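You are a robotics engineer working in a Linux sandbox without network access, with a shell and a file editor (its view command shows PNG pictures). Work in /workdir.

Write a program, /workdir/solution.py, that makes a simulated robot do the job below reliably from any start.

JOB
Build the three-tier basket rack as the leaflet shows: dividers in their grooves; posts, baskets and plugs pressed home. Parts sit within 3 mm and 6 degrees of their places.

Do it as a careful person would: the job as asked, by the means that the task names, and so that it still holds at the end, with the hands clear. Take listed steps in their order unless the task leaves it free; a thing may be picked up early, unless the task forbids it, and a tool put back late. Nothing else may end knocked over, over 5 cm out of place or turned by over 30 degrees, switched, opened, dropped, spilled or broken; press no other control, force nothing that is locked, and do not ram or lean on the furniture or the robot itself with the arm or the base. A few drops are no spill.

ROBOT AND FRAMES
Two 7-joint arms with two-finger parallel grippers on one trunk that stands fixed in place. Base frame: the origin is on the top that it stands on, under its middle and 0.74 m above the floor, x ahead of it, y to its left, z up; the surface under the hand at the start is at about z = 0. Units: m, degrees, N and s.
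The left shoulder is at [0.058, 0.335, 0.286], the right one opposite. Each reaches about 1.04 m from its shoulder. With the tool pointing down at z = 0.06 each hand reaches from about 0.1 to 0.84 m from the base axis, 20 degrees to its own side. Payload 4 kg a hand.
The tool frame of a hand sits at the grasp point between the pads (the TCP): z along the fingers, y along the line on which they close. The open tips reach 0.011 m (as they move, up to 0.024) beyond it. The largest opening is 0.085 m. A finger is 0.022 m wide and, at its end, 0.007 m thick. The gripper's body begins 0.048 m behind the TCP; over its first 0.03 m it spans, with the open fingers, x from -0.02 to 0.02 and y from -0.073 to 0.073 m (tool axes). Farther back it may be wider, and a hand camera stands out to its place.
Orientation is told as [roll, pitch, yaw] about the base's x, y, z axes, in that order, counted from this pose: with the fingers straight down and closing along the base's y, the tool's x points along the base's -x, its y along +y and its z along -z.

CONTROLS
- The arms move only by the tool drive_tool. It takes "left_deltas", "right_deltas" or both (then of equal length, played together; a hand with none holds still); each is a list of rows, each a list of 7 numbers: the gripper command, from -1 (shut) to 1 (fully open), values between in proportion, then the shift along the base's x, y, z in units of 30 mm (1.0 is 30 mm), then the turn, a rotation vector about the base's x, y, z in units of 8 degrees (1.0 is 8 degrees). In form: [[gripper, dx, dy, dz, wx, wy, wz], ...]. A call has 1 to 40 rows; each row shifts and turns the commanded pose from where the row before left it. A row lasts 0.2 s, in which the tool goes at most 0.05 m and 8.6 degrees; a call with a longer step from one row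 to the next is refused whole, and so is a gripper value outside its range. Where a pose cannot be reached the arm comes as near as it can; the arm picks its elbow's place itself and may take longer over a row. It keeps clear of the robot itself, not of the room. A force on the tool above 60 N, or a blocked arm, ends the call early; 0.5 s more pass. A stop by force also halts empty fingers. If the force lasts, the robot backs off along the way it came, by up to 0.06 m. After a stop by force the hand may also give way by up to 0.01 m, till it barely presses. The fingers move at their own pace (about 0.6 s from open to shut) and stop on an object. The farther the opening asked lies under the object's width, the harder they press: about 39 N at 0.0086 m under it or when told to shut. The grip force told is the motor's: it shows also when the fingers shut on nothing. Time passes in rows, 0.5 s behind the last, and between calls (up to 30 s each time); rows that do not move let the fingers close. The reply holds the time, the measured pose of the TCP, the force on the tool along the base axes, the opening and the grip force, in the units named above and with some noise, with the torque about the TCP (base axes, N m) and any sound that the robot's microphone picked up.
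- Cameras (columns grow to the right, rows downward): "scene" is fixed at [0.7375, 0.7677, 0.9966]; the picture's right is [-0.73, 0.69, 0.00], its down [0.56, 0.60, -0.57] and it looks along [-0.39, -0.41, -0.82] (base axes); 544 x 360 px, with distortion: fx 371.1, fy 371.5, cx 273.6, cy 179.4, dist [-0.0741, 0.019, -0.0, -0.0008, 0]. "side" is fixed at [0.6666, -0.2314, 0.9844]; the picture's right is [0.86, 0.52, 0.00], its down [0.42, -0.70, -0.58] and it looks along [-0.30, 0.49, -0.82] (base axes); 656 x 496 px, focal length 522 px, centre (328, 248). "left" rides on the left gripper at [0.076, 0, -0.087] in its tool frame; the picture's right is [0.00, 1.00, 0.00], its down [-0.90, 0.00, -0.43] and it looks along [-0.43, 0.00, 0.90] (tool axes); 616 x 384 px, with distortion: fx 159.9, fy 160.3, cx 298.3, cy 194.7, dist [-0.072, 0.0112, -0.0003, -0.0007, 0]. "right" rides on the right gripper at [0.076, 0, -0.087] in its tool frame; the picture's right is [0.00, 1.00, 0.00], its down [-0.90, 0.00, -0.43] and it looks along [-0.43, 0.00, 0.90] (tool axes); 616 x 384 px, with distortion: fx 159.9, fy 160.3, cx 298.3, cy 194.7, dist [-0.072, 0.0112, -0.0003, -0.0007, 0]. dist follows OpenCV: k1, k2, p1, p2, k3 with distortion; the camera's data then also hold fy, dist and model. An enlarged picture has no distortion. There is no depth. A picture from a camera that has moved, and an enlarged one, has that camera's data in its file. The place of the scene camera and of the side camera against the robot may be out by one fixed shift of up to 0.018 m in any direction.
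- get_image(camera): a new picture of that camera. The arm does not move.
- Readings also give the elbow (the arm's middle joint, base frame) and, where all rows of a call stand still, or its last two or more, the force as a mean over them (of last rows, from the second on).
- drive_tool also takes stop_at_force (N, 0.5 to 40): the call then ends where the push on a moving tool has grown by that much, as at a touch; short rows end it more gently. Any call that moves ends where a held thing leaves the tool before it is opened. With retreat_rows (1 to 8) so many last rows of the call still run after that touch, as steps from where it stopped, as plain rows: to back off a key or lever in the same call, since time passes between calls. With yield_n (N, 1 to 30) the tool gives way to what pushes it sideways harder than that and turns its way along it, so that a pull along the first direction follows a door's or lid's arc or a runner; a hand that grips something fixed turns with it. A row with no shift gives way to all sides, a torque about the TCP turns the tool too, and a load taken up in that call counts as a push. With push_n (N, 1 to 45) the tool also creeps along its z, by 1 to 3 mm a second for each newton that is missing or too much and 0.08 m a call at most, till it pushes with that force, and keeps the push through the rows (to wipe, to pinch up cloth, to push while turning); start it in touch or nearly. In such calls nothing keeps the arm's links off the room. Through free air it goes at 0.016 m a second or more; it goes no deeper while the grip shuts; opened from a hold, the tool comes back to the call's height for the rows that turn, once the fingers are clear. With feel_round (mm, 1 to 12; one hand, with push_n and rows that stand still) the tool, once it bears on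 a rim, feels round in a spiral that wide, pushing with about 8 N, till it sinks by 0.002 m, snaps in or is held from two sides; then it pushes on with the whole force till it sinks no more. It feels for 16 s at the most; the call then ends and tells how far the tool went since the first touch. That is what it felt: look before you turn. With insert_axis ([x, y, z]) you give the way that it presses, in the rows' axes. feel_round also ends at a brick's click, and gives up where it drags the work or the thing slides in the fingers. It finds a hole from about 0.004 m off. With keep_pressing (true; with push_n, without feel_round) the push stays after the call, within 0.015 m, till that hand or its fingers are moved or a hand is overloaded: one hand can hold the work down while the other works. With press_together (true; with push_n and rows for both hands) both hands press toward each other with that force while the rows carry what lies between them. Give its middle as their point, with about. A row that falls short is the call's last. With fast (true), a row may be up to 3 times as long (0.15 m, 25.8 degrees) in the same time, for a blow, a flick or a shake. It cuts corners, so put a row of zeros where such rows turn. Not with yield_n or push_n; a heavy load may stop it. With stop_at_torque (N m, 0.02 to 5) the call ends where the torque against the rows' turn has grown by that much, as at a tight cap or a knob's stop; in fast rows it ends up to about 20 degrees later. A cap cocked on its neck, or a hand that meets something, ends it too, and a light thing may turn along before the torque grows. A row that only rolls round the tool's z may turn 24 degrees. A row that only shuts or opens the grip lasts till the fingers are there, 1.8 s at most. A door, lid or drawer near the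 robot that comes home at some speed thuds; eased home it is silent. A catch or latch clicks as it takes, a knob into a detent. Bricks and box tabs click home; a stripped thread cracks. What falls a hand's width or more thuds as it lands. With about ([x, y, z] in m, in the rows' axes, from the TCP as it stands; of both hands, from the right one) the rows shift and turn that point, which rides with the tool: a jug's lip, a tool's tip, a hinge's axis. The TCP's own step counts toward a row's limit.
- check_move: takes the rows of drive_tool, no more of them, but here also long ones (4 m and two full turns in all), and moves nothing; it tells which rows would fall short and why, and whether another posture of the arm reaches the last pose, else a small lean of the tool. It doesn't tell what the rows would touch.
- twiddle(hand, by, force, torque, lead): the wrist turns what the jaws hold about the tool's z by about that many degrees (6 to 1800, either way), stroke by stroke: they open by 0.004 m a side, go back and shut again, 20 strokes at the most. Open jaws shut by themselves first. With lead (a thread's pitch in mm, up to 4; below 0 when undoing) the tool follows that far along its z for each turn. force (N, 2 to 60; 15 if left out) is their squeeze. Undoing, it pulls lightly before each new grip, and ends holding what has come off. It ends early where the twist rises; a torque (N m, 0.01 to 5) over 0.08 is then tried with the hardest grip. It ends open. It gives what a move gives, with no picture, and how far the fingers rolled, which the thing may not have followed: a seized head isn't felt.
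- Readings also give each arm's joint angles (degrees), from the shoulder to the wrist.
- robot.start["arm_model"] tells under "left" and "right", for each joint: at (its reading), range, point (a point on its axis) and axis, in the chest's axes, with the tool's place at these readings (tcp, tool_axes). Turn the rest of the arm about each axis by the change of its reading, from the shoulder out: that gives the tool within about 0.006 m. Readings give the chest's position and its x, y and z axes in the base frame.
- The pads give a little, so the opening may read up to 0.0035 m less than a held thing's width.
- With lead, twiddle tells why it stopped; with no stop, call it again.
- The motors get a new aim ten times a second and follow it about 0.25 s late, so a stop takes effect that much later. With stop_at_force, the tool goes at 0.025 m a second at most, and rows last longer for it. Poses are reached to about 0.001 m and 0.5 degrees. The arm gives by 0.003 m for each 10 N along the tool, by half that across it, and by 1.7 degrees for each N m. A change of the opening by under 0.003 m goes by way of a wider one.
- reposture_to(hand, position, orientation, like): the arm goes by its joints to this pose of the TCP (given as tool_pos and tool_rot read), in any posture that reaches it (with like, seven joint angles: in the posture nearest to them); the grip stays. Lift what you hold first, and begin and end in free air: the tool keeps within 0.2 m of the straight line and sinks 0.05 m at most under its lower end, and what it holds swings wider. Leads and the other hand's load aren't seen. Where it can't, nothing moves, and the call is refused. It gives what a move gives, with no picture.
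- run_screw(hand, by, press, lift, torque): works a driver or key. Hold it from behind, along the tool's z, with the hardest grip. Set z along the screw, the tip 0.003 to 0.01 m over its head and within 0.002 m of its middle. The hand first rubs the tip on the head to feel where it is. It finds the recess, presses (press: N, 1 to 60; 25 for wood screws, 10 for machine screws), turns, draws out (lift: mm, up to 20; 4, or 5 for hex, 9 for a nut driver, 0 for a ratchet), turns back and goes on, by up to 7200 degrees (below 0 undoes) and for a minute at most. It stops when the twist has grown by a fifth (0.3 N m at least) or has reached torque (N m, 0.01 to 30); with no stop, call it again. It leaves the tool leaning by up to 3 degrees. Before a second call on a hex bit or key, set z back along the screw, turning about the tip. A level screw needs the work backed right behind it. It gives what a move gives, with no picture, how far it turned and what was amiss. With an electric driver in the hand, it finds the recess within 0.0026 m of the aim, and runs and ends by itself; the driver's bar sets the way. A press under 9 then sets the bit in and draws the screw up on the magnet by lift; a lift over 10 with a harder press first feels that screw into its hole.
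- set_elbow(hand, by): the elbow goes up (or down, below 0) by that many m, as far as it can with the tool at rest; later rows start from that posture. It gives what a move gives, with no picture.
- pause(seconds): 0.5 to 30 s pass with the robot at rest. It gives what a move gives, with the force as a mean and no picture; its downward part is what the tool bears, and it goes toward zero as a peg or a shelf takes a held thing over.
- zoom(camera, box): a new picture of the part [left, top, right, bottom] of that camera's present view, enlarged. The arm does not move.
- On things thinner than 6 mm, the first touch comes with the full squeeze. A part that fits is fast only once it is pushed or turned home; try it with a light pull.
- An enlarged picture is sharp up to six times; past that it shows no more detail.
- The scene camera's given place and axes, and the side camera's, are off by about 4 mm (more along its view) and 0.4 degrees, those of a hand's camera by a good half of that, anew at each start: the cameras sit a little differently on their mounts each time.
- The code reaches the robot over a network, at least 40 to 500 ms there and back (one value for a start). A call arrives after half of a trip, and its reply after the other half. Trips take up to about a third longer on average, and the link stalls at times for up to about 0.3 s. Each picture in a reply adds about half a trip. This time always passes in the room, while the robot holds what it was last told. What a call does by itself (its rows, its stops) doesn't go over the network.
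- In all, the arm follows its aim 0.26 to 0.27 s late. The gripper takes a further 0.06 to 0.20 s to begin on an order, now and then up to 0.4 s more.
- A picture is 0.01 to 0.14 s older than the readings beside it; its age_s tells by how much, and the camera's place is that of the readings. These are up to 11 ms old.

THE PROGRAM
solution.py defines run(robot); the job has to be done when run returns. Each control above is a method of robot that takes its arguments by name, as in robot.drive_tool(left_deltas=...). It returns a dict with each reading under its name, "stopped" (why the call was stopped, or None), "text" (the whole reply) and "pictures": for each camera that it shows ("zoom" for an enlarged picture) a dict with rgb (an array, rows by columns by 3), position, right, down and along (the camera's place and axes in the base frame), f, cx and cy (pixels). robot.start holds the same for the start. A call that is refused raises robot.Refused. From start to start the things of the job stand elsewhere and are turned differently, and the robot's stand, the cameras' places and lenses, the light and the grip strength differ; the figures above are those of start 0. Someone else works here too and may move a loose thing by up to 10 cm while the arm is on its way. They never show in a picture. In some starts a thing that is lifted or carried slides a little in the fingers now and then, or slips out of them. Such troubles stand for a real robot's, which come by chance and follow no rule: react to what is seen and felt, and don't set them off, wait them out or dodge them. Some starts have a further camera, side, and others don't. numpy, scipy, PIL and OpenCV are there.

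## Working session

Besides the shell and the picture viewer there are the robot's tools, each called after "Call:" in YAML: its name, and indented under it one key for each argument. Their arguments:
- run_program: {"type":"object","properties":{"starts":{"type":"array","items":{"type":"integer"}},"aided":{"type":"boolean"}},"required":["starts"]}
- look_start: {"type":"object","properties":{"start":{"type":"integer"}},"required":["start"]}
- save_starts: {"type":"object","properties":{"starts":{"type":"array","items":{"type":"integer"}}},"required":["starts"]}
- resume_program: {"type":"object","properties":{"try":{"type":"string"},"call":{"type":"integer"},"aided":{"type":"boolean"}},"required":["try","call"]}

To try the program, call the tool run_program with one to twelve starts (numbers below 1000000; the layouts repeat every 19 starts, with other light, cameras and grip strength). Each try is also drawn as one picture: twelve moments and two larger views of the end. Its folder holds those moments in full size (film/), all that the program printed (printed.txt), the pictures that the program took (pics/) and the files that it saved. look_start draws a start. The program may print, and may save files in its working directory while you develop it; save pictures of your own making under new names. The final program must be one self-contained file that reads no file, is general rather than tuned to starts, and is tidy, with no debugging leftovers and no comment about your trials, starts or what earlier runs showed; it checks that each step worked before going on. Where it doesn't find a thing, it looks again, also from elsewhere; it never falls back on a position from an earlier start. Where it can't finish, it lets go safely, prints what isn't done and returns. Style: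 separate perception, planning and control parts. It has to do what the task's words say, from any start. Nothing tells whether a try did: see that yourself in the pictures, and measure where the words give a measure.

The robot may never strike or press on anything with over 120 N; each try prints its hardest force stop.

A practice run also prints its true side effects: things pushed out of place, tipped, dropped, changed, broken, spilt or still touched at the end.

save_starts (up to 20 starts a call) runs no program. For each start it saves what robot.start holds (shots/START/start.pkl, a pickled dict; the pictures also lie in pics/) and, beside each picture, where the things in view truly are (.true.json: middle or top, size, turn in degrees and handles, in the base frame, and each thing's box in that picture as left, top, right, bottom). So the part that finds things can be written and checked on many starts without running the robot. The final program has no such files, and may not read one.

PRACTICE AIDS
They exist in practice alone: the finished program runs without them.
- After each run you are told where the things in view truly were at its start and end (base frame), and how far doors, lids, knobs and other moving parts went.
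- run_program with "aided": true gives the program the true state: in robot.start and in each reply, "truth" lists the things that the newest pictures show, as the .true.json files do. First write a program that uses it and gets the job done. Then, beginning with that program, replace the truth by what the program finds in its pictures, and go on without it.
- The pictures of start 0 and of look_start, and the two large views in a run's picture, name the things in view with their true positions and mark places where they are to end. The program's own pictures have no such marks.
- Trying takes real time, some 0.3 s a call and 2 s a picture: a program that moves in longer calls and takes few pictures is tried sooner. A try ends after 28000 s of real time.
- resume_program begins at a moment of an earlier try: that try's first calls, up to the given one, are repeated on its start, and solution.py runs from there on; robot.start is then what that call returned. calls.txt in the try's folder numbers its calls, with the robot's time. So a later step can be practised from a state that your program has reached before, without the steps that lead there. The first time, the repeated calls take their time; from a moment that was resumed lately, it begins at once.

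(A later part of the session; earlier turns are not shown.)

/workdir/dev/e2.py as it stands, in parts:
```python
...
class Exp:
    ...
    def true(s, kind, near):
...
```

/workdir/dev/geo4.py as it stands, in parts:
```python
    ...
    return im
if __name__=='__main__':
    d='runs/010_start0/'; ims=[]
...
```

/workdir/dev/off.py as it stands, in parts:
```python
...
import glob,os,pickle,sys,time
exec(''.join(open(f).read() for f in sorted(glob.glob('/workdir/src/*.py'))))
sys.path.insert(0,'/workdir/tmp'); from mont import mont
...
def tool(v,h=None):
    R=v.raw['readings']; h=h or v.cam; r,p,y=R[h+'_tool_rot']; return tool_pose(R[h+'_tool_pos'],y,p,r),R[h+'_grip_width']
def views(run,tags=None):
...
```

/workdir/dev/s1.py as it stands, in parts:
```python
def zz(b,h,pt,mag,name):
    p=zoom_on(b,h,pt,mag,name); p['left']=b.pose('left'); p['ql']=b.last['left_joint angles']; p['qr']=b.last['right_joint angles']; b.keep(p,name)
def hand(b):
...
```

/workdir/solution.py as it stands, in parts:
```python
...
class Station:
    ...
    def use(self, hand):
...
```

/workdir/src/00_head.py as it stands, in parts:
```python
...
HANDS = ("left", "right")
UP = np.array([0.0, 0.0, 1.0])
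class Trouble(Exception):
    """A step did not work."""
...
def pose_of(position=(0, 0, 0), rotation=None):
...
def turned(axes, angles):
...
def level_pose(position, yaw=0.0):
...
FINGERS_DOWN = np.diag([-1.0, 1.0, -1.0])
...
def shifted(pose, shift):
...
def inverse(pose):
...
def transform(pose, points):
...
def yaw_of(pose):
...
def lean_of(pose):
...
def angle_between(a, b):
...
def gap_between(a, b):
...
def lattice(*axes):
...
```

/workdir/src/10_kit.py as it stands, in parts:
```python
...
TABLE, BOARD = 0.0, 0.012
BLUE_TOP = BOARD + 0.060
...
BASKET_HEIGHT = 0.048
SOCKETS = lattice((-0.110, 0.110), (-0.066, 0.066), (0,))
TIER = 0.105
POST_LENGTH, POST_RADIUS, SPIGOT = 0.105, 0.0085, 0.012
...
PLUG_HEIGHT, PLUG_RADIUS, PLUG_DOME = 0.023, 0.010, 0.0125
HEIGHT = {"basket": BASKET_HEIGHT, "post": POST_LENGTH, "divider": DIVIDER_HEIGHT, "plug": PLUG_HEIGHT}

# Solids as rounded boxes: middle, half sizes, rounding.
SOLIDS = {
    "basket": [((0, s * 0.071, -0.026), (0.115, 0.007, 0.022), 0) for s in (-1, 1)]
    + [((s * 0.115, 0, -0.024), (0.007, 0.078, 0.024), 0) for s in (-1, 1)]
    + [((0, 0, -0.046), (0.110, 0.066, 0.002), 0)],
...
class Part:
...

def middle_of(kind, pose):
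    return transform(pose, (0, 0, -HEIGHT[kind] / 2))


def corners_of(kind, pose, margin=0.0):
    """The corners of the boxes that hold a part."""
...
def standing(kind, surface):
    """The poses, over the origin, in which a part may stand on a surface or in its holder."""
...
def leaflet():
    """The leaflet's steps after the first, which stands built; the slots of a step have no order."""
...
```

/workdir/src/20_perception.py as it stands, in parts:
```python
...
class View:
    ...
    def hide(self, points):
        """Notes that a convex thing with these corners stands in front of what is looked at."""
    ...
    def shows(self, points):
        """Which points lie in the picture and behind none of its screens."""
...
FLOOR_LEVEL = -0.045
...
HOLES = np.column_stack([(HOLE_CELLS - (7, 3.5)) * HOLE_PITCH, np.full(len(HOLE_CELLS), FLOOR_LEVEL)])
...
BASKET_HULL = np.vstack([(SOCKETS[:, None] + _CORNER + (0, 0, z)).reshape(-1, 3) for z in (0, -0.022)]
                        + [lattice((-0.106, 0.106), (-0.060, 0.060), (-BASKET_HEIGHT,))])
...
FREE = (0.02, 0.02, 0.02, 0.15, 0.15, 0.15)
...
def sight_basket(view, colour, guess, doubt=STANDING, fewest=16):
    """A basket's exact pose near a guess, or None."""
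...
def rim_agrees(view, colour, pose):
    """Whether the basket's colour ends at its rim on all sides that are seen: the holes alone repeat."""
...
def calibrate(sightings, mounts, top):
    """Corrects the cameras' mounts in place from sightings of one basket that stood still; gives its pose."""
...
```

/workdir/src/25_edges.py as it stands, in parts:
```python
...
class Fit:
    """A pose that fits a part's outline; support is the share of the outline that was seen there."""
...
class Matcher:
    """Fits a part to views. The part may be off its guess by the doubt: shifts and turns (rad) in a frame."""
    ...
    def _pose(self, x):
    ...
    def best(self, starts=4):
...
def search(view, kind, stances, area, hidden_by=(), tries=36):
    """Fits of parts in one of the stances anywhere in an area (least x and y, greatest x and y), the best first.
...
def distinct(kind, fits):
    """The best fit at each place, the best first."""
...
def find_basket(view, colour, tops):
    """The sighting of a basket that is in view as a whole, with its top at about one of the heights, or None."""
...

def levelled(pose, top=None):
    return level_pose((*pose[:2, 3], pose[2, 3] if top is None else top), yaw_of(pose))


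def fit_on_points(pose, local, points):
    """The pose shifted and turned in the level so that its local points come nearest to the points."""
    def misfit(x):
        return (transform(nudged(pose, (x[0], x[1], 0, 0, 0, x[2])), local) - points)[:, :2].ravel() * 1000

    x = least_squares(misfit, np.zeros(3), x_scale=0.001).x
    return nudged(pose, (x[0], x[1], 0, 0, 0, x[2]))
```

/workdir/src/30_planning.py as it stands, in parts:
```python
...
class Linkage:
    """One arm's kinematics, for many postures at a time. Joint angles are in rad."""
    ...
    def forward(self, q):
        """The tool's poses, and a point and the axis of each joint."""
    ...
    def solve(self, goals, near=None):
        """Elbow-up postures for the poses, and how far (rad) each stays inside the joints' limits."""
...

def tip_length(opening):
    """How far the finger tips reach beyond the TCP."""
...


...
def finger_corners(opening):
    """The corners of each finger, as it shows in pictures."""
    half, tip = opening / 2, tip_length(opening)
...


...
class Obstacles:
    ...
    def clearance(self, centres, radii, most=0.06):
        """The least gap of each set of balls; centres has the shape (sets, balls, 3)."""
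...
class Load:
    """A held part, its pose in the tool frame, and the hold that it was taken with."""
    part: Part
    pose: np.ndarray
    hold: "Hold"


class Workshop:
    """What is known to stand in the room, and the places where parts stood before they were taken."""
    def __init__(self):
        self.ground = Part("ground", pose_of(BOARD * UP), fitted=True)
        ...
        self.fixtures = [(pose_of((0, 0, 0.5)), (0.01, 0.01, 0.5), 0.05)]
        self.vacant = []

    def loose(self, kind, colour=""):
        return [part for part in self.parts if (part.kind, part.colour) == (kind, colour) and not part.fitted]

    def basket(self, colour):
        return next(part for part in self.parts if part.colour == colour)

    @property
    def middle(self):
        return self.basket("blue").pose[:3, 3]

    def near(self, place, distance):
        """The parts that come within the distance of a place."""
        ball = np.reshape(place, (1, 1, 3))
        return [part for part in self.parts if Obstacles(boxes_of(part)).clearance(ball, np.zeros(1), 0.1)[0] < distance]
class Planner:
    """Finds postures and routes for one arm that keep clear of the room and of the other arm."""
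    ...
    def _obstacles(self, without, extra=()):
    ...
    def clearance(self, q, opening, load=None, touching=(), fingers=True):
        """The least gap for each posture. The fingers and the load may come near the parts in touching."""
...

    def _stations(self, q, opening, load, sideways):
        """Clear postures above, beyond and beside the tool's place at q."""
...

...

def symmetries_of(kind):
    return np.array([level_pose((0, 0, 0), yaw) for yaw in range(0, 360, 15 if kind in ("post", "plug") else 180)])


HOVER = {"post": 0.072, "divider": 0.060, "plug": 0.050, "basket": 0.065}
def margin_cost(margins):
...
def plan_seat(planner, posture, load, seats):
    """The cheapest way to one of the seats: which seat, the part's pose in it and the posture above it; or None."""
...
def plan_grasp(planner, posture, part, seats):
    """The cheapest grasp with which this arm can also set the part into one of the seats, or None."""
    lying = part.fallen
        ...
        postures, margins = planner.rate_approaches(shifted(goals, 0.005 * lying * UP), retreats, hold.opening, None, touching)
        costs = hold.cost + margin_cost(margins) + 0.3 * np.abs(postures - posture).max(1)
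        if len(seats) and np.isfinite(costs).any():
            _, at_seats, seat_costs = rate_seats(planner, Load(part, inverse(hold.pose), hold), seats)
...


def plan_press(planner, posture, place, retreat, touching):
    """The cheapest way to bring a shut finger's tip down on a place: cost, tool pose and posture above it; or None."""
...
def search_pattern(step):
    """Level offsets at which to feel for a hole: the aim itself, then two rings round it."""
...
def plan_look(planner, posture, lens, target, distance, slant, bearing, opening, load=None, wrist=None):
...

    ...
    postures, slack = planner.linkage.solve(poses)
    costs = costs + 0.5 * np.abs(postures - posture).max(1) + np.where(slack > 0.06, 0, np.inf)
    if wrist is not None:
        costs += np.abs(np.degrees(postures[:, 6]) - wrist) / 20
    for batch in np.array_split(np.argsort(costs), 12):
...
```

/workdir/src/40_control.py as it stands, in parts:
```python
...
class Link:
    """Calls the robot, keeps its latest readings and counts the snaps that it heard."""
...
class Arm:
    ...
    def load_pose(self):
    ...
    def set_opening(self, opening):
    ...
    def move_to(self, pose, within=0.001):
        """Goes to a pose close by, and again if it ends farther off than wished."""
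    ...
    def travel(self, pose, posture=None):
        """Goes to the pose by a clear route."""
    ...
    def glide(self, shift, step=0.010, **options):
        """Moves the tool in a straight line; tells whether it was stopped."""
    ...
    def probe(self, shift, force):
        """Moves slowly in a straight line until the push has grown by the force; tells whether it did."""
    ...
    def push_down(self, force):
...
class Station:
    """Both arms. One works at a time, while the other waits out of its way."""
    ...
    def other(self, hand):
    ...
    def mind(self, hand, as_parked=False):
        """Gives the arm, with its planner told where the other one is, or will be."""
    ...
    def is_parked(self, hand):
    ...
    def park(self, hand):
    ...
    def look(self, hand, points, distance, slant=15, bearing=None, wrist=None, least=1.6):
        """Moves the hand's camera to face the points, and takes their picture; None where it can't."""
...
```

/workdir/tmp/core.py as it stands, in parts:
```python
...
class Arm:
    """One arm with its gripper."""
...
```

View /workdir/tmp/m.png

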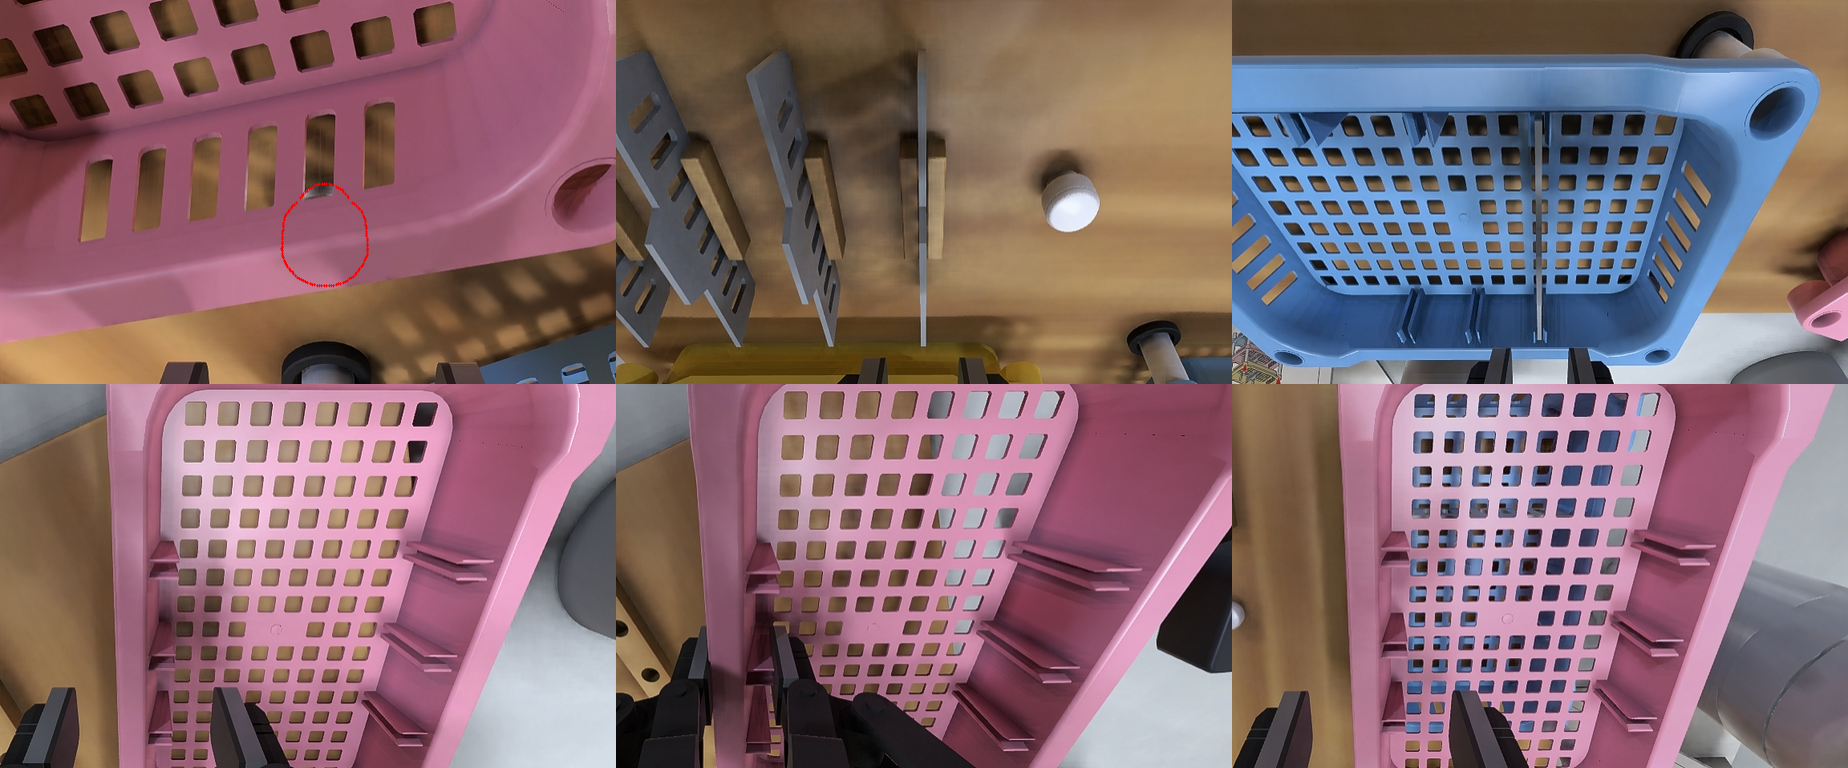

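```bash
cd /workdir && python - <<'E'
p='src/30_planning.py'; s=open(p).read()
s=s.replace('''    def _stations(self, q''','''    def has_sight(self, poses, target):
        """For each tool pose, whether no part stands between the hand's camera and the target."""
        eyes = (poses @ np.r_[CAMERA_PLACE, 1])[:, None, :3]
        beside = [self.workshop.ground] + self.workshop.near(target, 0.012)
        rays = eyes + np.linspace(0, 0.92, 40)[:, None] * (target - eyes)
        return self._obstacles(beside).clearance(rays, np.full(40, 0.008), 0.01) > 0

    def _stations(self, q''')
s=s.replace('''def tip_length(opening):''','''CAMERA_PLACE = (0.076, 0, -0.087)


def tip_length(opening):''')
s=s.replace('''        costs = hold.cost + margin_cost(margins) + 0.3 * np.abs(postures - posture).max(1)
''','''        costs = (hold.cost + margin_cost(margins) + 0.3 * np.abs(postures - posture).max(1)
                 + 2.0 * ~planner.has_sight(shifted(goals, retreats), part.pose[:3, 3]))
''')
s=s.replace('''np.where(slack > 0.06, 0, np.inf)
''','''np.where(slack > 0.06, 0, np.inf)
    costs += 3.0 * ~planner.has_sight(poses, target)
''')
s=s.replace('''    pose: np.ndarray
    hold: "Hold"
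''','''    pose: np.ndarray
    hold: "Hold"
    tries: int = 0
''')
s=s.replace('''        self.vacant = []

''','''        self.vacant = []

    def add(self, part):
        """Adds a part, with what it stands on."""
        self.parts.append(part)
        if part.colour == "blue":
            self.parts += [Part("leg", part.pose @ pose_of(socket), fitted=True) for socket in SOCKETS]
            self.fixtures.append((pose_of(part.pose[:3, 3] + LEAFLET_PLACE, turned("y", -25)), LEAFLET_HALF, 0))
        elif part.kind in ("post", "divider") and not part.fallen:
            self.parts.append(Part(f"{part.kind} holder", part.pose))

    def missing(self, kind):
        return COUNT[kind] - sum(part.kind == kind for part in self.parts)

''')
open(p,'w').write(s)
p='src/10_kit.py'; s=open(p).read()
s=s.replace('''"plug": PLUG_HEIGHT}
''','''"plug": PLUG_HEIGHT}
COUNT = {"basket": 3, "post": 8, "divider": 4, "plug": 4}

# The room that is left free for the leaflet, which leans behind the kit, counted from the blue basket.
LEAFLET_PLACE, LEAFLET_HALF = (-0.183, 0.31, 0.068), (0.01, 0.22, 0.16)
''')
open(p,'w').write(s)
E
cat > src/50_job.py <<'E'
# ======================================================================================
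# The job: looking for parts, and building the rack
# ======================================================================================

def area_corners(area, height=BOARD):
    return lattice(area[::2], area[1::2], (height,))


def area_around(place, reach):
    return np.r_[place[:2] - reach, place[:2] + reach]


class Scout:
    """Points the cameras, and keeps the workshop up to date with what they see."""

    AREA = (0.08, -0.29, 0.54, 0.79)
    BASKET_TOPS = {"blue": (BLUE_TOP,), "pink": (BOARD + BASKET_HEIGHT, TABLE + BASKET_HEIGHT),
                   "yellow": (BOARD + BASKET_HEIGHT, TABLE + BASKET_HEIGHT)}
    SUPPORT = 0.5

    def __init__(self, station, workshop):
        self.station, self.workshop = station, workshop

    def _look(self, points, distance, slant, bearing=None):
        """A picture of the points by the nearer hand, or else by the other; None where neither can."""
        for hand in HANDS[::1 if np.mean(points, 0)[1] > 0.22 else -1]:
            self.station.use(hand)
            view = self.station.look(hand, points, distance, slant, bearing, least=2)
            if view:
                return view
        return None

    def _sweep(self, bearing):
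        """Pictures of the work area strip by strip, each with the area that it shows."""
        x0, y0, x1, y1 = self.AREA
        for low, high in itertools.pairwise(np.linspace(y0, y1, 5)):
            view = self._look(area_corners((x0, low, x1, high)), 0.42, 25, bearing)
            if view:
                yield view, (x0, max(y0, low - 0.14), x1, min(y1, high + 0.14))

    def _circle(self, place):
        """Pictures of what is round a place from several sides, each with the area that it shows."""
        area = area_around(place, 0.15)
        for bearing in (0, 90, -90, 180):
            view = self._look(area_corners(area), 0.33, 20, bearing)
            if view:
                yield view, area

    def _note_basket(self, colour, views):
        sightings = [find_basket(view, colour, self.BASKET_TOPS[colour]) for view, _ in views]
        sighting = max(filter(None, sightings), key=lambda sighting: len(sighting.holes), default=None)
        return sighting and Part("basket", at_rest(sighting.pose, self.BASKET_TOPS[colour]), colour, colour == "blue")

    def _note(self, kind, views, stances):
        """Adds the best fits for the parts of a kind that are still missing."""
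        known = [part for part in self.workshop.parts if part.kind in (*COUNT, "leg")]
        fits = distinct(kind, [fit for view, area in views for fit in search(view, kind, stances, area, known)])
        fits = [fit for fit in fits if fit.support > self.SUPPORT and not any(
            part.kind in (*COUNT, "leg") for part in self.workshop.near(middle_of(kind, fit.pose), 0.004))]
        for fit in fits[:self.workshop.missing(kind)]:
            self.workshop.add(Part(kind, fit.pose))

    def _calibrate(self, blue):
        sightings = []
        for hand in HANDS:
            self.station.use(hand)
            for wrist, distance, slant in ((-100, 0.20, 10), (-30, 0.27, 45), (35, 0.32, 8), (100, 0.22, 30)):
                view = self.station.look(hand, transform(blue.pose, BASKET_HULL), distance, slant, wrist=wrist)
                sightings.append(view and sight_basket(view, "blue", blue.pose, FREE))
        sightings = [sighting for sighting in sightings if sighting and gap_between(sighting.pose, blue.pose) < 0.012]
        if len(sightings) < 4:
            raise Trouble("the blue basket is not seen well enough to set the cameras by it")
        blue.pose = calibrate(sightings, [self.station.cameras[hand].mount for hand in HANDS], BLUE_TOP)

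    def survey(self):
        """Finds the kit. Until it is known, the arms keep above its tallest part."""
        workshop = self.workshop
        workshop.ground.pose = pose_of((BOARD + POST_LENGTH) * UP)
        for bearing in (0, 50, -50):
            views = list(self._sweep(bearing))
            for colour in ("blue", "pink", "yellow"):
                basket = None if any(part.colour == colour for part in workshop.parts) else self._note_basket(colour, views)
                if basket:
                    workshop.add(basket)
                    if colour == "blue":
                        self._calibrate(basket)
            for kind, surfaces in (("post", (BOARD,)), ("divider", (BOARD,)), ("plug", (BOARD, TABLE))):
                if workshop.missing(kind):
                    self._note(kind, views, [pose for surface in surfaces for pose in standing(kind, surface)])
            if not any(map(workshop.missing, ("basket", "post", "divider"))):
                break
        workshop.ground.pose = pose_of(BOARD * UP)
        if not any(part.colour == "blue" for part in workshop.parts):
            raise Trouble("the blue basket is not to be seen")

    def find(self, kind, colour, place=None):
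        """Looks for a part that is missing, first round the place where it last was."""
        missing = self.workshop.missing(kind)
        for shot in itertools.chain(self._circle(place) if place is not None else (), *map(self._sweep, (0, 50, -50))):
            if kind == "basket":
                basket = self._note_basket(colour, [shot])
                if basket:
                    self.workshop.add(basket)
            else:
                self._note(kind, [shot], [pose for surface in (BOARD, TABLE) for pose in standing(kind, surface)])
            if self.workshop.missing(kind) < missing:
                return self.workshop.loose(kind, colour)[-1]
        raise Trouble(f"no loose {colour} {kind} is to be seen".replace("  ", " "))

    def confirm(self, hand, part):
        """Whether the hand's camera sees a loose part about where it was; if so, its pose is brought up to date."""
        camera = self.station.cameras[hand]
        if part.kind == "basket":
            view = camera.view(corners_of(part.kind, part.pose, 0.012), 1.3)
            sighting = sight_basket(view, part.colour, part.pose, FREE, 40)
            pose = sighting and rim_agrees(view, part.colour, sighting.pose) and at_rest(sighting.pose, self.BASKET_TOPS[part.colour])
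        else:
            view = camera.view(corners_of(part.kind, part.pose, 0.02))
            stances = [pose for surface in (BOARD, TABLE) for pose in standing(part.kind, surface)]
            fits = search(view, part.kind, stances, area_around(part.pose[:3, 3], 0.015), tries=8)
            pose = bool(fits) and fits[0].support > self.SUPPORT and fits[0].pose
        if not isinstance(pose, np.ndarray):
            return False
        part.pose = turned_like(part.kind, pose, part.pose)
        return True

    def measure_basket(self, hand, basket, view=None):
        """Brings the place of a basket of the rack up to date, if the hand's camera sees its floor."""
        view = view or self.station.cameras[hand].view(transform(basket.pose, HOLES), 2)
        sighting = sight_basket(view, basket.colour, basket.pose)
        if sighting and gap_between(sighting.pose, basket.pose) < 0.008:
            basket.pose = sighting.pose

    def measure_posts(self, basket):
        """Where the next basket has to go, in this one's frame, to meet the tops of the posts."""
        places = [pose_of(socket + (POST_LENGTH - SPIGOT) * UP) for socket in SOCKETS]
        view = self._look(np.vstack([corners_of("post", basket.pose @ place) for place in places]), 0.27, 0)
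        if view is None:
            return pose_of(TIER * UP)
        self.measure_basket(None, basket, view)
        tops = []
        for place in places:
            guess = basket.pose @ place
            fit = Matcher([view], "post", guess, (0.001, 0.001, 0.0003, 0.012, 0.012, 0), guess @ pose_of(-POST_LENGTH * UP)).best()
            tops.append((fit.pose if fit.support > 0.4 else guess)[:3, 3])
        return fit_on_points(pose_of(TIER * UP), SOCKETS, transform(inverse(basket.pose), tops))

    def measure_load(self, arm):
        """Finds how a held part sits in the fingers. After a failed try the other hand's camera looks as well."""
        load, camera = arm.load, self.station.cameras[arm.hand]
        kind, guess = load.part.kind, arm.load_pose
        if kind == "basket":
            sighting = sight_basket(camera.view(transform(guess, HOLES)), load.part.colour, guess, FREE)
            if sighting:
                load.pose = inverse(arm.pose) @ sighting.pose
            return
        corners = corners_of(kind, guess, 0.012)
        views = [camera.view(corners)] if kind != "divider" else []
        if load.tries:
            normal = arm.pose[:3, 1] * np.sign(arm.pose[:3, 1] @ (self.station.other(arm.hand).pose - arm.pose)[:3, 3])
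            views.append(self.station.look(self.station.other(arm.hand).hand, corners, 0.33, 60, np.degrees(np.arctan2(normal[1], normal[0]))))
            self.station.mind(arm.hand)
            if views[-1]:
                for finger in finger_corners(arm.opening):
                    views[-1].hide(transform(arm.pose, finger))
        views = list(filter(None, views))
        if views:
            doubt = (0.003, 0.0005, 0.003, 0.004, 0.06, 0.004)
            fit = Matcher(views, kind, guess, doubt, arm.pose @ pose_of((0, 0, 0.012))).best()
            foot = (0, 0, -HEIGHT[kind])
            if fit.support > 0.4 and (load.tries or np.linalg.norm(transform(fit.pose, foot) - transform(guess, foot)) > 0.0025):
                load.pose = inverse(arm.pose) @ fit.pose

    def seen_in_place(self, part, base, local):
        """Whether a picture shows the part in its place on a basket."""
        kind = part.kind
        bearing = yaw_of(part.pose) + 90 if kind == "divider" else None
        for turn in (0, 180):
            view = self._look(corners_of(kind, part.pose, 0.04), 0.22, 22, bearing and bearing + turn)
            if view is None:
                continue
            self.measure_basket(None, base, view)
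            guess = base.pose @ local
            fit = Matcher([view], kind, guess, (0.003, 0.003, 0.002, 0.04, 0.04, 0.03 * (kind == "divider"))).best()
            if fit.support > 0.3 and np.abs(corners_of(kind, fit.pose) - corners_of(kind, guess)).max() < 0.0035:
                return True
        return False


class Builder:
    """Takes the leaflet's steps."""

    ENTRY = {"post": SPIGOT, "plug": PLUG_HEIGHT - PLUG_DOME, "basket": 0.010, "divider": 0.045}
    MOST_FAILURES = 8

    def __init__(self, robot):
        self.workshop = Workshop()
        self.station = Station(robot, self.workshop)
        self.scout = Scout(self.station, self.workshop)
        self.steps = leaflet()

    @property
    def open_slots(self):
        return [slot for step in self.steps for slot in step if slot.part is None]

    @property
    def loaded_arm(self):
        return next((arm for arm in self.station.arms.values() if arm.load), None)

    def build(self):
        self.scout.survey()
        for step in self.steps:
            failures = 0
            while slots := [slot for slot in step if slot.part is None]:
                try:
                    self.fill_one(slots)
                except Trouble as trouble:
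                    failures += 1
                    if failures > self.MOST_FAILURES:
                        raise
                    print(f"{slots[0].name}: {trouble}; trying again")
                    self.recover(trouble)

    def recover(self, trouble):
        if isinstance(trouble, Slipped):
            self.workshop.parts.remove(trouble.part)

    def fill_one(self, slots):
        kind, base = slots[0].kind, self.workshop.basket(slots[0].base)
        if not self.loaded_arm:
            if kind == "basket":
                slots[0].pose = self.scout.measure_posts(base)
            self.fetch(kind, slots[0].colour, [base.pose @ slot.pose for slot in slots])
        arm = self.loaded_arm
        part = arm.load.part
        slot, local = self.bring(arm, base, slots)
        seat_part = {"basket": self.seat_basket, "divider": self.seat_divider}.get(kind, self.seat_peg)
        seat_part(arm, base, local)
        slot.part = part

    # --- Taking a part ---

    def choose_grasp(self, kind, colour, seats):
        """The hand and grasp for one of the loose parts. Those that stand by a loose basket go first."""
        baskets = [part.pose[:3, 3] for part in self.workshop.parts if part.kind == "basket" and not part.fitted] or [self.workshop.middle]
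        if not self.workshop.loose(kind, colour):
            self.scout.find(kind, colour)
        for part in sorted(self.workshop.loose(kind, colour), key=lambda part: np.linalg.norm(baskets - part.pose[:3, 3], axis=1).min()):
            grasps = {hand: plan_grasp(self.station.mind(hand, True).planner, self.station.arms[hand].posture, part, seats) for hand in HANDS}
            hands = [hand for hand in HANDS if grasps[hand]]
            if hands:
                hand = min(hands, key=lambda hand: grasps[hand].cost + 0.6 * self.station.is_parked(hand))
                return hand, grasps[hand]
        raise Trouble(f"no hand can bring a {kind} to its place")

    def approach(self, kind, colour, seats):
        """Brings an open hand above a part that is seen to be there."""
        hand, grasp = self.choose_grasp(kind, colour, seats)
        arm, part, before = self.station.use(hand), grasp.part, grasp.part.pose
        arm.set_opening(grasp.hold.opening)
        above = shifted(grasp.pose, grasp.retreat)
        if kind == "divider":
            above = shifted(above, 0.045 * grasp.pose[:3, 1])
        arm.travel(above, arm.linkage.solve(above, near=grasp.posture)[0][0])
        if self.scout.confirm(hand, part):
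            arm.move_to(shifted(grasp.pose, grasp.retreat))
            return arm, grasp
        self.workshop.parts.remove(part)
        found = self.scout.find(kind, colour, before[:3, 3])
        if gap_between(found.pose, before) > 0.006:
            raise Trouble(f"the {part.name} was not where it had been seen")
        grasp.part, found.pose = found, turned_like(kind, found.pose, before)
        self.station.use(hand).travel(shifted(grasp.pose, grasp.retreat), grasp.posture)
        return arm, grasp

    def fetch(self, kind, colour, seats):
        arm, grasp = self.approach(kind, colour, seats)
        part, hold = grasp.part, grasp.hold
        arm.probe(-grasp.retreat, 6)
        miss = (grasp.pose - arm.pose)[:3, 3]
        blocked = abs(miss[2]) > 0.003
        if not blocked:
            if np.linalg.norm(miss) > 0.0012:
                arm.move_to(grasp.pose)
            arm.set_opening(0)
        if blocked or abs(arm.opening - hold.width) > min(0.004, 0.6 * hold.width):
            width = arm.opening
            arm.set_opening(hold.opening)
            arm.glide(grasp.retreat)
            raise Trouble("the fingers met something" if blocked else f"the fingers shut at {width * 1000:.0f} mm")
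        self.workshop.vacant.append(Part(kind, part.pose))
        arm.load = Load(part, inverse(hold.pose), hold)
        if arm.probe(HOVER[kind] * UP, 12):
            raise Trouble(f"the {part.name} does not come free")

    # --- Putting it in ---

    def bring(self, arm, base, slots):
        """Carries the load above one of the slots; gives that slot and the part's pose in it."""
        for _ in range(3):
            self.station.mind(arm.hand)
            plan = plan_seat(arm.planner, arm.posture, arm.load, [base.pose @ slot.pose for slot in slots])
            if plan is None:
                raise Trouble(f"the {arm.hand} hand cannot reach a place with the {arm.load.part.name}")
            which, seat, posture = plan
            local, before = inverse(base.pose) @ seat, arm.load.pose
            arm.travel(shifted(seat @ inverse(before), HOVER[slots[0].kind] * UP), posture)
            self.scout.measure_load(arm)
            if angle_between(before, arm.load.pose) < 5:
                break
        if slots[0].kind != "basket":
            self.scout.measure_basket(arm.hand, base)
        return slots[which], local

    def feel_for_seat(self, arm, seat, offsets, entered):
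        """Lowers the load at each offset in turn, until it is found to have entered."""
        kind = arm.load.part.kind
        clear = self.ENTRY[kind] + 0.007
        arm.load.tries += 1
        for offset in offsets:
            arm.move_to(shifted(seat @ inverse(arm.load.pose), offset + clear * UP), 0.0007)
            arm.probe(-(clear + 0.005) * UP, 4)
            if entered():
                return
            arm.probe((seat[2, 3] + clear - arm.load_pose[2, 3]) * UP, 8)
        arm.glide((HOVER[kind] - clear) * UP)
        raise Trouble(f"the {arm.load.part.name} did not go in")

    def let_go(self, arm, pose, fitted):
        part, hold, arm.load = arm.load.part, arm.load.hold, None
        part.pose, part.fitted = pose, fitted
        arm.set_opening(hold.opening)
        arm.glide(HOVER[part.kind] * UP)
        return part

    def press(self, place, force, touching):
        """Presses down on a place with one finger tip; gives how far above the place the tip ended."""
        retreat = 0.035 * UP
        plans = {hand: plan_press(self.station.mind(hand, True).planner, self.station.arms[hand].posture, place, retreat, touching)
                 for hand in HANDS}
        hand = min(HANDS, key=lambda hand: plans[hand][0] + 1.5 * self.station.is_parked(hand) if plans[hand] else np.inf)
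        if plans[hand] is None:
            raise Trouble("no hand reaches the place to press on")
        _, goal, posture = plans[hand]
        arm = self.station.use(hand)
        arm.set_opening(0)
        arm.travel(shifted(goal, retreat), posture)
        if arm.probe(-retreat - 0.005 * UP, 3):
            arm.push_down(force)
        height = arm.pose[2, 3] - goal[2, 3]
        arm.glide(retreat + 0.02 * UP)
        return height

    def seat_peg(self, arm, base, local):
        """Presses a post or a plug into its socket."""
        seat, link = base.pose @ local, self.station.link
        snaps = link.snaps

        def entered():
            arm.push_down(14)
            return -0.012 < arm.load_pose[2, 3] - seat[2, 3] < 0.005

        self.feel_for_seat(arm, seat, search_pattern(0.0032)[:(1, 7, 13)[min(arm.load.tries, 2)]], entered)
        if link.snaps == snaps:
            arm.push_down(22)
        part = self.let_go(arm, seat, True)
        if link.snaps == snaps and not self.scout.seen_in_place(part, base, local):
            self.workshop.parts.remove(part)
            raise Trouble(f"the {part.name} is not in its socket")

    def seat_divider(self, arm, base, local):
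        seat = base.pose @ local
        offsets = [across * seat[:3, 1] for across in (0, 0.002, -0.002)]
        self.feel_for_seat(arm, seat, offsets[:3 if arm.load.tries else 1], lambda: arm.load_pose[2, 3] - seat[2, 3] < 0.008)
        part = self.let_go(arm, seat, True)
        height = self.press(seat[:3, 3], 6, [part, base])
        if abs(height) > 0.003 or not self.scout.seen_in_place(part, base, local):
            part.fitted = False
            raise Trouble("the divider is not in its grooves")

    def seat_basket(self, arm, base, local):
        seat, link = base.pose @ local, self.station.link
        snaps = link.snaps

        def entered():
            self.scout.measure_load(arm)
            return link.snaps > snaps or (transform(arm.load_pose, SOCKETS)[:, 2] - seat[2, 3]).max() < 0.006

        self.feel_for_seat(arm, seat, search_pattern(0.0025)[:(1, 7, 13)[min(arm.load.tries, 2)]], entered)
        part = self.let_go(arm, seat, True)
        self.press(transform(seat, (0, 0, FLOOR_LEVEL)), 14, [part])
        view = self.station.cameras[arm.hand].view(transform(seat, HOLES), 2)
        self.scout.measure_basket(arm.hand, part, view)

    def finish(self):
        for hand in HANDS:
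            self.station.park(hand)


def run(robot):
    builder = Builder(robot)
    try:
        builder.build()
    except Trouble as trouble:
        print(f"Giving up: {trouble}.")
    builder.finish()
    for slot in builder.open_slots:
        print(f"Not done: the {slot.name}.")
    if not builder.open_slots:
        print("The rack is built.")
E
python - <<'E'
p='/workdir/src/25_edges.py'; s=open(p).read()
a=s.index('def levelled'); b=s.index('def fit_on_points')
s=s[:a]+'''def at_rest(pose, tops):
    """A basket's pose, made level at the nearest of the heights if it is close to that."""
    top = min(tops, key=lambda top: abs(top - pose[2, 3]))
    return level_pose((*pose[:2, 3], top), yaw_of(pose)) if lean_of(pose) < 2.5 and abs(top - pose[2, 3]) < 0.008 else pose


def turned_like(kind, pose, other):
    """Of the poses that are the same for the part, the one nearest to another."""
    return min(pose @ symmetries_of(kind), key=lambda option: angle_between(option, other))


'''+s[b:]
open(p,'w').write(s)
p='/workdir/src/30_planning.py'; s=open(p).read()
a=s.index('def symmetries_of'); b=s.index('HOVER = ')
f=s[a:b]; s=s[:a]+s[b:]; open(p,'w').write(s)
p='/workdir/src/10_kit.py'; s=open(p).read()
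s=s.replace('def middle_of',f+'def middle_of'); open(p,'w').write(s)
E
cat > dev/debug.py <<'E'


# ---------------------------------------------------------------- development only
import builtins, pickle, sys, traceback, time as _time
np.set_printoptions(suppress=True, precision=4, linewidth=200)
_log = open('log.txt', 'w')
def log(*a): builtins.print(*a, file=_log, flush=True)
def print(*a): log('PRINT', *a); builtins.print(*a)
_call = Link.call
_n = [0]
_truth = []
_B = []
def _moved(r):
    T = r.get('truth') or []
    for t in T:
        c = np.array(t['centre']); same = [u for u in _truth if u['name'] == t['name']]
        u = min(same, key=lambda u: np.linalg.norm(c - u['centre'])) if same else None
        if u is None or np.linalg.norm(c - u['centre']) > 0.0015 or abs(t['tilt'] - u['tilt']) > 1:
            log('      TRUE', t['name'], t['centre'], 'yaw', t['yaw'], 'tilt', t['tilt']); _truth.append(t)
def ps(P): return f'{(P[:3,3]*1000).round(1)} {Rotation.from_matrix(P[:3,:3]).as_euler("xyz",degrees=True).round(1)}'
def _caller():
    names = [f.name for f in traceback.extract_stack()]
    return next((n for n in names[::-1] if n in ('_sweep', '_circle', '_calibrate', 'confirm', 'measure_posts', 'measure_load', 'seen_in_place', 'measure_basket', 'seat_basket') or n.startswith('x_')), names[-5])
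def _logged(self, control, **a):
    _n[0] += 1
    checks, self.checks = self.checks, []
    try:
        r = _call(self, control, **a)
    except Trouble as e:
        log(f'#{_n[0]} {control} REFUSED', str(e)[:300], a); raise
    finally:
        self.checks = checks
    if control in ('zoom', 'get_image'):
        tag = _caller()
        for k, p in r['pictures'].items():
            q = dict(p); q['readings'] = {k: v for k, v in self.readings.items() if k.startswith(('left_', 'right_', 'truth'))}; q['camera'] = a['camera']
            q['rgb'] = None; q['tag'] = tag
            if _B:
                q['parts'] = [(x.kind, x.colour, x.fitted, x.pose) for x in _B[0].workshop.parts]
                arm = _B[0].loaded_arm; q['load'] = arm and (arm.load.part.kind, arm.load.part.colour, arm.load_pose, arm.hand)
            cv2.imwrite(f'c{_n[0]:04d}.png', p['rgb'][:, :, ::-1]); pickle.dump(q, open(f'c{_n[0]:04d}.pkl', 'wb'))
        log(f'#{_n[0]} {control}', a['camera'], tag); _moved(r)
    else:
        h = a.get('hand') or ('left' if 'left_deltas' in a else 'right')
        d = ''
        if control == 'drive_tool':
            rows = np.array(a[h + '_deltas']); d = f'g={rows[-1,0]:.2f} d={(rows[:,1:4].sum(0)*30).round(1)} ' + ' '.join(f'{k[:4]}={v}' for k, v in a.items() if 'deltas' not in k and 'axis' not in k)
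        if control == 'reposture_to':
            d = f"err={((np.array(r[h+'_tool_pos'])-a['position'])*1000).round(1)} dq={np.abs(np.array(r[h+'_joint angles'])-a['like']).max():.1f}"
        log(f"#{_n[0]} t={r['t']:.1f} {h[0]} {control[:5]} {d} -> {r[h+'_tool_pos']} {r[h+'_tool_rot']} F{r[h+'_contact_force']} T{r[h+'_ft_torque']} w={r[h+'_grip_width']}", 'STOP:' + str(r['stopped'])[:90] if r['stopped'] else '')
        for l in r['text'].split('\n'):
            if not l.startswith(('t:', 'left_', 'right_', 'chest', 'stopped')) and 'allow a turn' not in l and 'as much as was asked' not in l and l.strip(): log('      >>', l[:330])
    for check in checks: check()
    return r
Link.call = _logged
def _after(owner, name, fn):
    old = getattr(owner, name) if not isinstance(owner, dict) else owner[name]
    def new(*a, **k):
        t = _time.process_time(); r = old(*a, **k); m = fn(r, *a, **k)
        if m: log(f'  @{name}', m, f'({_time.process_time() - t:.1f}s)')
        return r
    if isinstance(owner, dict): owner[name] = new
    else: setattr(owner, name, new)
_G = globals()
_after(Builder, '__init__', lambda r, s, robot: _B.append(s))
_after(_G, 'search', lambda r, v, kind, *a, **k: f'{kind} ' + ' '.join(f'{f.support:.2f}@{(middle_of(kind, f.pose)*1000).round().astype(int).tolist()}' for f in r[:10] if f.support > 0.3))
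_after(_G, 'sight_basket', lambda r, v, c, g, *a, **k: _caller() != '_sweep' and f'{c} ' + (f'{len(r.holes)} {ps(r.pose)} d={ps(inverse(g) @ r.pose)}' if r else 'None'))
_after(_G, 'rim_agrees', lambda r, *a: str(r))
_after(Matcher, 'best', lambda r, s, *a: f'{s.kind} {r.support:.2f} {ps(r.pose)} d={ps(inverse(s._pose(np.zeros(6))) @ r.pose)} foot={((transform(r.pose, (0, 0, -HEIGHT[s.kind])) - transform(s._pose(np.zeros(6)), (0, 0, -HEIGHT[s.kind]))) * 1000).round(1)}')
def _cal(r, s, blue):
    pickle.dump({h: s.station.cameras[h].mount for h in HANDS}, open('mounts.pk', 'wb'))
    return f'{ps(blue.pose)} {[np.r_[s.station.cameras[h].mount[:3] * 1000, np.degrees(s.station.cameras[h].mount[3:])].round(2) for h in HANDS]}'
_after(Scout, '_calibrate', _cal)
_after(Scout, 'survey', lambda r, s: '\n' + '\n'.join(f'    {p.name} {ps(p.pose)}' for p in s.workshop.parts if p.kind in COUNT))
_after(Scout, 'measure_posts', lambda r, *a: ps(r))
_after(Scout, 'seen_in_place', lambda r, *a: str(r))
_after(Scout, 'confirm', lambda r, s, h, p: f'{r} {ps(p.pose)}')
_after(Builder, 'choose_grasp', lambda r, *a, **k: f'===== {r[1].part.name} {r[1].part.pose[:3, 3]} {r[0]} hold {r[1].hold.cost:.2f} cost {r[1].cost:.2f}')
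_after(Builder, 'bring', lambda r, s, arm, base, slots: f'seat {ps(base.pose @ r[1])}')
_after(Builder, 'press', lambda r, *a, **k: f'height {r * 1000:.1f}')
_route = Planner.route
def _timed_route(self, *a, **k):
    t = _time.process_time(); r = _route(self, *a, **k); t = _time.process_time() - t
    if t > 2 or r is None: log(f'  @route {r and len(r)} ({t:.1f}s)')
    return r
Planner.route = _timed_route
_feel = Builder.feel_for_seat
def _feel2(self, arm, seat, offsets, entered):
    def e():
        d0 = (arm.load_pose - seat)[:3, 3] * 1000; r = entered()
        log('  @entered', arm.load.part.kind, r, 'touch', d0.round(1), 'then', ((arm.load_pose - seat)[:3, 3] * 1000).round(1)); return r
    return _feel(self, arm, seat, offsets, e)
Builder.feel_for_seat = _feel2
_run = run
def run(robot):
    try: _run(robot)
    except Exception: log(traceback.format_exc()); builtins.print('CRASH')
E
cat > dev/fake.py <<'E'
"""dry run of the job with an ideal robot and given perception: python dev/fake.py 0,1,2"""
import sys,os,pickle,numpy as np,time,glob,json
os.makedirs('/workdir/tmp/fake',exist_ok=True); os.chdir('/workdir/tmp/fake')
SRC=''.join(open(f).read() for f in sorted(glob.glob('/workdir/src/*.py')))
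exec(SRC)
class Fake:
    class Refused(Exception): pass
    def __init__(s,n):
        s.start=pickle.load(open(f'/workdir/shots/{n}/start.pkl','rb')); s.r=dict(s.start); s.r['text']=''; s.L={h:Linkage(s.start,h) for h in HANDS}
        s.q={h:np.radians(s.start[h+'_joint angles']) for h in HANDS}; s.width=0; s.far=0; s.high=0; s.pics=0
    def out(s,h):
        P=s.L[h].forward(s.q[h])[0][0]
        s.r[h+'_tool_pos']=P[:3,3].round(4).tolist(); s.r[h+'_tool_rot']=Rotation.from_matrix(P[:3,:3]@FINGERS_DOWN).as_euler('xyz',degrees=True).round(1).tolist(); s.r[h+'_joint angles']=np.degrees(s.q[h]).round(1).tolist()
        if B and B[0].loaded_arm: s.far=max(s.far,P[0,3]); s.high=max(s.high,P[2,3])
        return dict(s.r,pictures={})
    def reposture_to(s,hand,position,orientation,like):
        s.r['text']=''; s.r['t']+=0.8+0.052*np.abs(np.array(like)-np.degrees(s.q[hand])).max(); s.q[hand]=np.radians(like); return s.out(hand)
    def drive_tool(s,left_deltas=None,right_deltas=None,**kw):
        h='left' if left_deltas else 'right'; rows=np.array(left_deltas or right_deltas); P=s.L[h].forward(s.q[h])[0][0]
        P[:3,3]+=rows[:,1:4].sum(0)*0.03; s.q[h]=s.L[h].solve(P,near=s.q[h])[0][0]; s.r['t']+=0.2*len(rows)+0.7
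        s.r['text']='heard: snap' if 'push_n' in kw else ''
        s.r[h+'_grip_width']=max(s.width,float(np.interp(rows[-1,0],Arm.COMMANDS,Arm.OPENINGS)))
        if rows[-1,0]>-1: s.width=0 if B[0].loaded_arm is None and s.held else s.width; s.held=False
        else: s.held=True
        return s.out(h)
    held=False
    def zoom(s,camera,box):
        s.pics+=1; p=dict(s.start['pictures'][camera]); p['rgb']=p['rgb']*0; return dict(s.r,pictures={'zoom':p})
B=[]
def truth(n):
    T={}
    for f in glob.glob(f'/workdir/shots/{n}/pics/*.true.json'):
        j=json.load(open(f))
        for t in (j if isinstance(j,list) else next(v for v in j.values() if isinstance(v,list))): T[t['name'],tuple(t['centre'])]=t
    return list(T.values())
def setup(n,R,plugs):
    T=truth(n); dx=0.05*(n==12)
    def tp(t):
        k=[k for k in HEIGHT if k in t['name']][0]; return level_pose(np.array(t['centre'])+(0,0,HEIGHT[k]/2),t['yaw']-90*(k=='divider'))
    def nb(s,colour,views):
        if colour=='blue': return Part('basket',level_pose((0.218+dx,0.3,BLUE_TOP),90),'blue',True)
        t=[t for t in T if colour in t['name']]
        return Part('basket',tp(t[0]) if t else level_pose((0.218+dx,0.62,0.06),90),colour)
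    def note(s,kind,views,st):
        P={'post':[level_pose((x+dx,y,0.1195)) for x in (.35,.415) for y in (-.105,-.059,-.013,.033)],'divider':[level_pose((.385+dx,y,.061)) for y in (.55,.595,.64,.685)],
           'plug':([tp(t) for t in T if 'plug' in t['name']]+[level_pose(p) for p in plugs])[:4]}[kind]
        for p in P: s.workshop.add(Part(kind,p))
    Scout._note_basket=nb; Scout._note=note
    Scout.confirm=lambda s,h,p: True
    Scout.measure_basket=lambda *a,**k: None
    Scout.measure_load=lambda *a,**k: None
    def cal(s,blue):
        for hand in HANDS:
            s.station.use(hand)
            for wrist, distance, slant in ((-100, 0.20, 10), (-30, 0.27, 45), (35, 0.32, 8), (100, 0.22, 30)):
                if not s.station.look(hand, transform(blue.pose, BASKET_HULL), distance, slant, wrist=wrist): print('no calib look',hand,wrist)
    Scout._calibrate=cal
    Matcher.best=lambda s,*a: Fit(s._pose(np.zeros(6)),1,1)
    Builder.__init__=lambda s,r,o=INIT: (o(s,r),B.insert(0,s))[0]
    def cg(s,*a,o=CG,**k):
        t=time.time(); r=o(s,*a,**k); R.width=r[1].hold.width; R.held=False
        if V: print(f"t={R.r['t']:.0f} {r[1].part.name} {r[1].part.pose[:3,3].round(3)} {r[0]} hold {r[1].hold.cost:.2f} cost {r[1].cost:.2f} ({time.time()-t:.1f}s) far {R.far:.2f} high {R.high:.2f}"); R.far=R.high=0
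        R.costs.append(f'{r[0][0]}{r[1].cost:.1f}'); return r
    Builder.choose_grasp=cg
    def pr(s,*a,o=PR,**k): o(s,*a,**k); return 0
    Builder.press=pr
INIT,CG,PR=Builder.__init__,Builder.choose_grasp,Builder.press
if __name__=='__main__':
  V=len(sys.argv)>2
  for n in eval(f'[{sys.argv[1]}]'):
    R=Fake(n); R.costs=[]; B.clear(); setup(n,R,[(0.171,0.147,0.035),(0.488,-0.151,0.023),(0.323,0.308,0.035),(0.49,0.437,0.023)])
    t=time.time(); run(R); print(n,' '.join(R.costs),f"sim {R.r['t']:.0f} wall {time.time()-t:.0f} pics {R.pics} far {R.far:.2f}")
E
timeout 550 python dev/fake.py 0 v
```

```text
t=74 divider [0.385 0.595 0.061] left hold 1.00 cost 2.00 (1.8s) far 0.00 high 0.00
t=114 divider [0.385 0.64  0.061] left hold 1.00 cost 2.34 (1.3s) far 0.38 high 0.23
t=151 post [ 0.35  -0.013  0.12 ] left hold 0.24 cost 0.90 (0.5s) far 0.38 high 0.19
t=178 post [ 0.35  -0.059  0.12 ] left hold 0.16 cost 1.14 (1.1s) far 0.35 high 0.28
t=207 post [0.35  0.033 0.12 ] left hold 0.48 cost 1.34 (1.1s) far 0.35 high 0.27
t=233 post [ 0.35  -0.105  0.12 ] left hold 1.04 cost 2.12 (2.9s) far 0.35 high 0.22
t=271 pink basket [ 0.192 -0.032  0.06 ] left hold 0.00 cost 0.74 (0.2s) far 0.36 high 0.22
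t=319 divider [0.385 0.55  0.061] left hold 0.40 cost 1.01 (0.7s) far 0.33 high 0.24
t=361 post [0.415 0.033 0.12 ] left hold 0.24 cost 0.97 (0.5s) far 0.38 high 0.29
t=386 post [ 0.415 -0.013  0.12 ] left hold 0.24 cost 1.06 (0.5s) far 0.41 high 0.32
t=411 post [ 0.415 -0.059  0.12 ] left hold 0.16 cost 1.19 (1.9s) far 0.41 high 0.32
t=440 post [ 0.415 -0.105  0.12 ] left hold 0.16 cost 1.32 (1.6s) far 0.41 high 0.32
t=471 yellow basket [0.218 0.605 0.06 ] left hold 0.00 cost 0.74 (0.8s) far 0.41 high 0.32
t=510 divider [0.385 0.685 0.061] left hold 0.00 cost 1.15 (0.6s) far 0.33 high 0.41
t=555 plug [0.171 0.147 0.035] left hold 2.08 cost 2.70 (1.9s) far 0.39 high 0.36
t=584 plug [0.343 0.125 0.036] left hold 0.00 cost 0.69 (0.7s) far 0.28 high 0.36
t=610 plug [0.484 0.213 0.024] left hold 0.00 cost 0.59 (1.7s) far 0.34 high 0.36
t=633 plug [ 0.488 -0.151  0.023] left hold 0.00 cost 1.59 (1.1s) far 0.48 high 0.36
plug on the yellow basket: the left arm has no clear route; trying again
t=633 plug [ 0.488 -0.151  0.023] left hold 0.00 cost 1.59 (1.0s) far 0.00 high 0.00
plug on the yellow basket: the left arm has no clear route; trying again
t=633 plug [ 0.488 -0.151  0.023] left hold 0.00 cost 1.59 (1.3s) far 0.00 high 0.00
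plug on the yellow basket: the left arm has no clear route; trying again
t=633 plug [ 0.488 -0.151  0.023] left hold 0.00 cost 1.59 (1.3s) far 0.00 high 0.00
plug on the yellow basket: the left arm has no clear route; trying again
t=633 plug [ 0.488 -0.151  0.023] left hold 0.00 cost 1.59 (1.5s) far 0.00 high 0.00
plug on the yellow basket: the left arm has no clear route; trying again
t=633 plug [ 0.488 -0.151  0.023] left hold 0.00 cost 1.59 (1.0s) far 0.00 high 0.00
plug on the yellow basket: the left arm has no clear route; trying again
t=633 plug [ 0.488 -0.151  0.023] left hold 0.00 cost 1.59 (1.1s) far 0.00 high 0.00
plug on the yellow basket: the left arm has no clear route; trying again
t=633 plug [ 0.488 -0.151  0.023] left hold 0.00 cost 1.59 (1.1s) far 0.00 high 0.00
plug on the yellow basket: the left arm has no clear route; trying again
t=633 plug [ 0.488 -0.151  0.023] left hold 0.00 cost 1.59 (1.1s) far 0.00 high 0.00
Giving up: the left arm has no clear route.
Not done: the plug on the yellow basket.
0 l2.0 l2.3 l0.9 l1.1 l1.3 l2.1 l0.7 l1.0 l1.0 l1.1 l1.2 l1.3 l0.7 l1.2 l2.7 l0.7 l0.6 l1.6 l1.6 l1.6 l1.6 l1.6 l1.6 l1.6 l1.6 l1.6 sim 640 wall 57 pics 20 far 0.00
```

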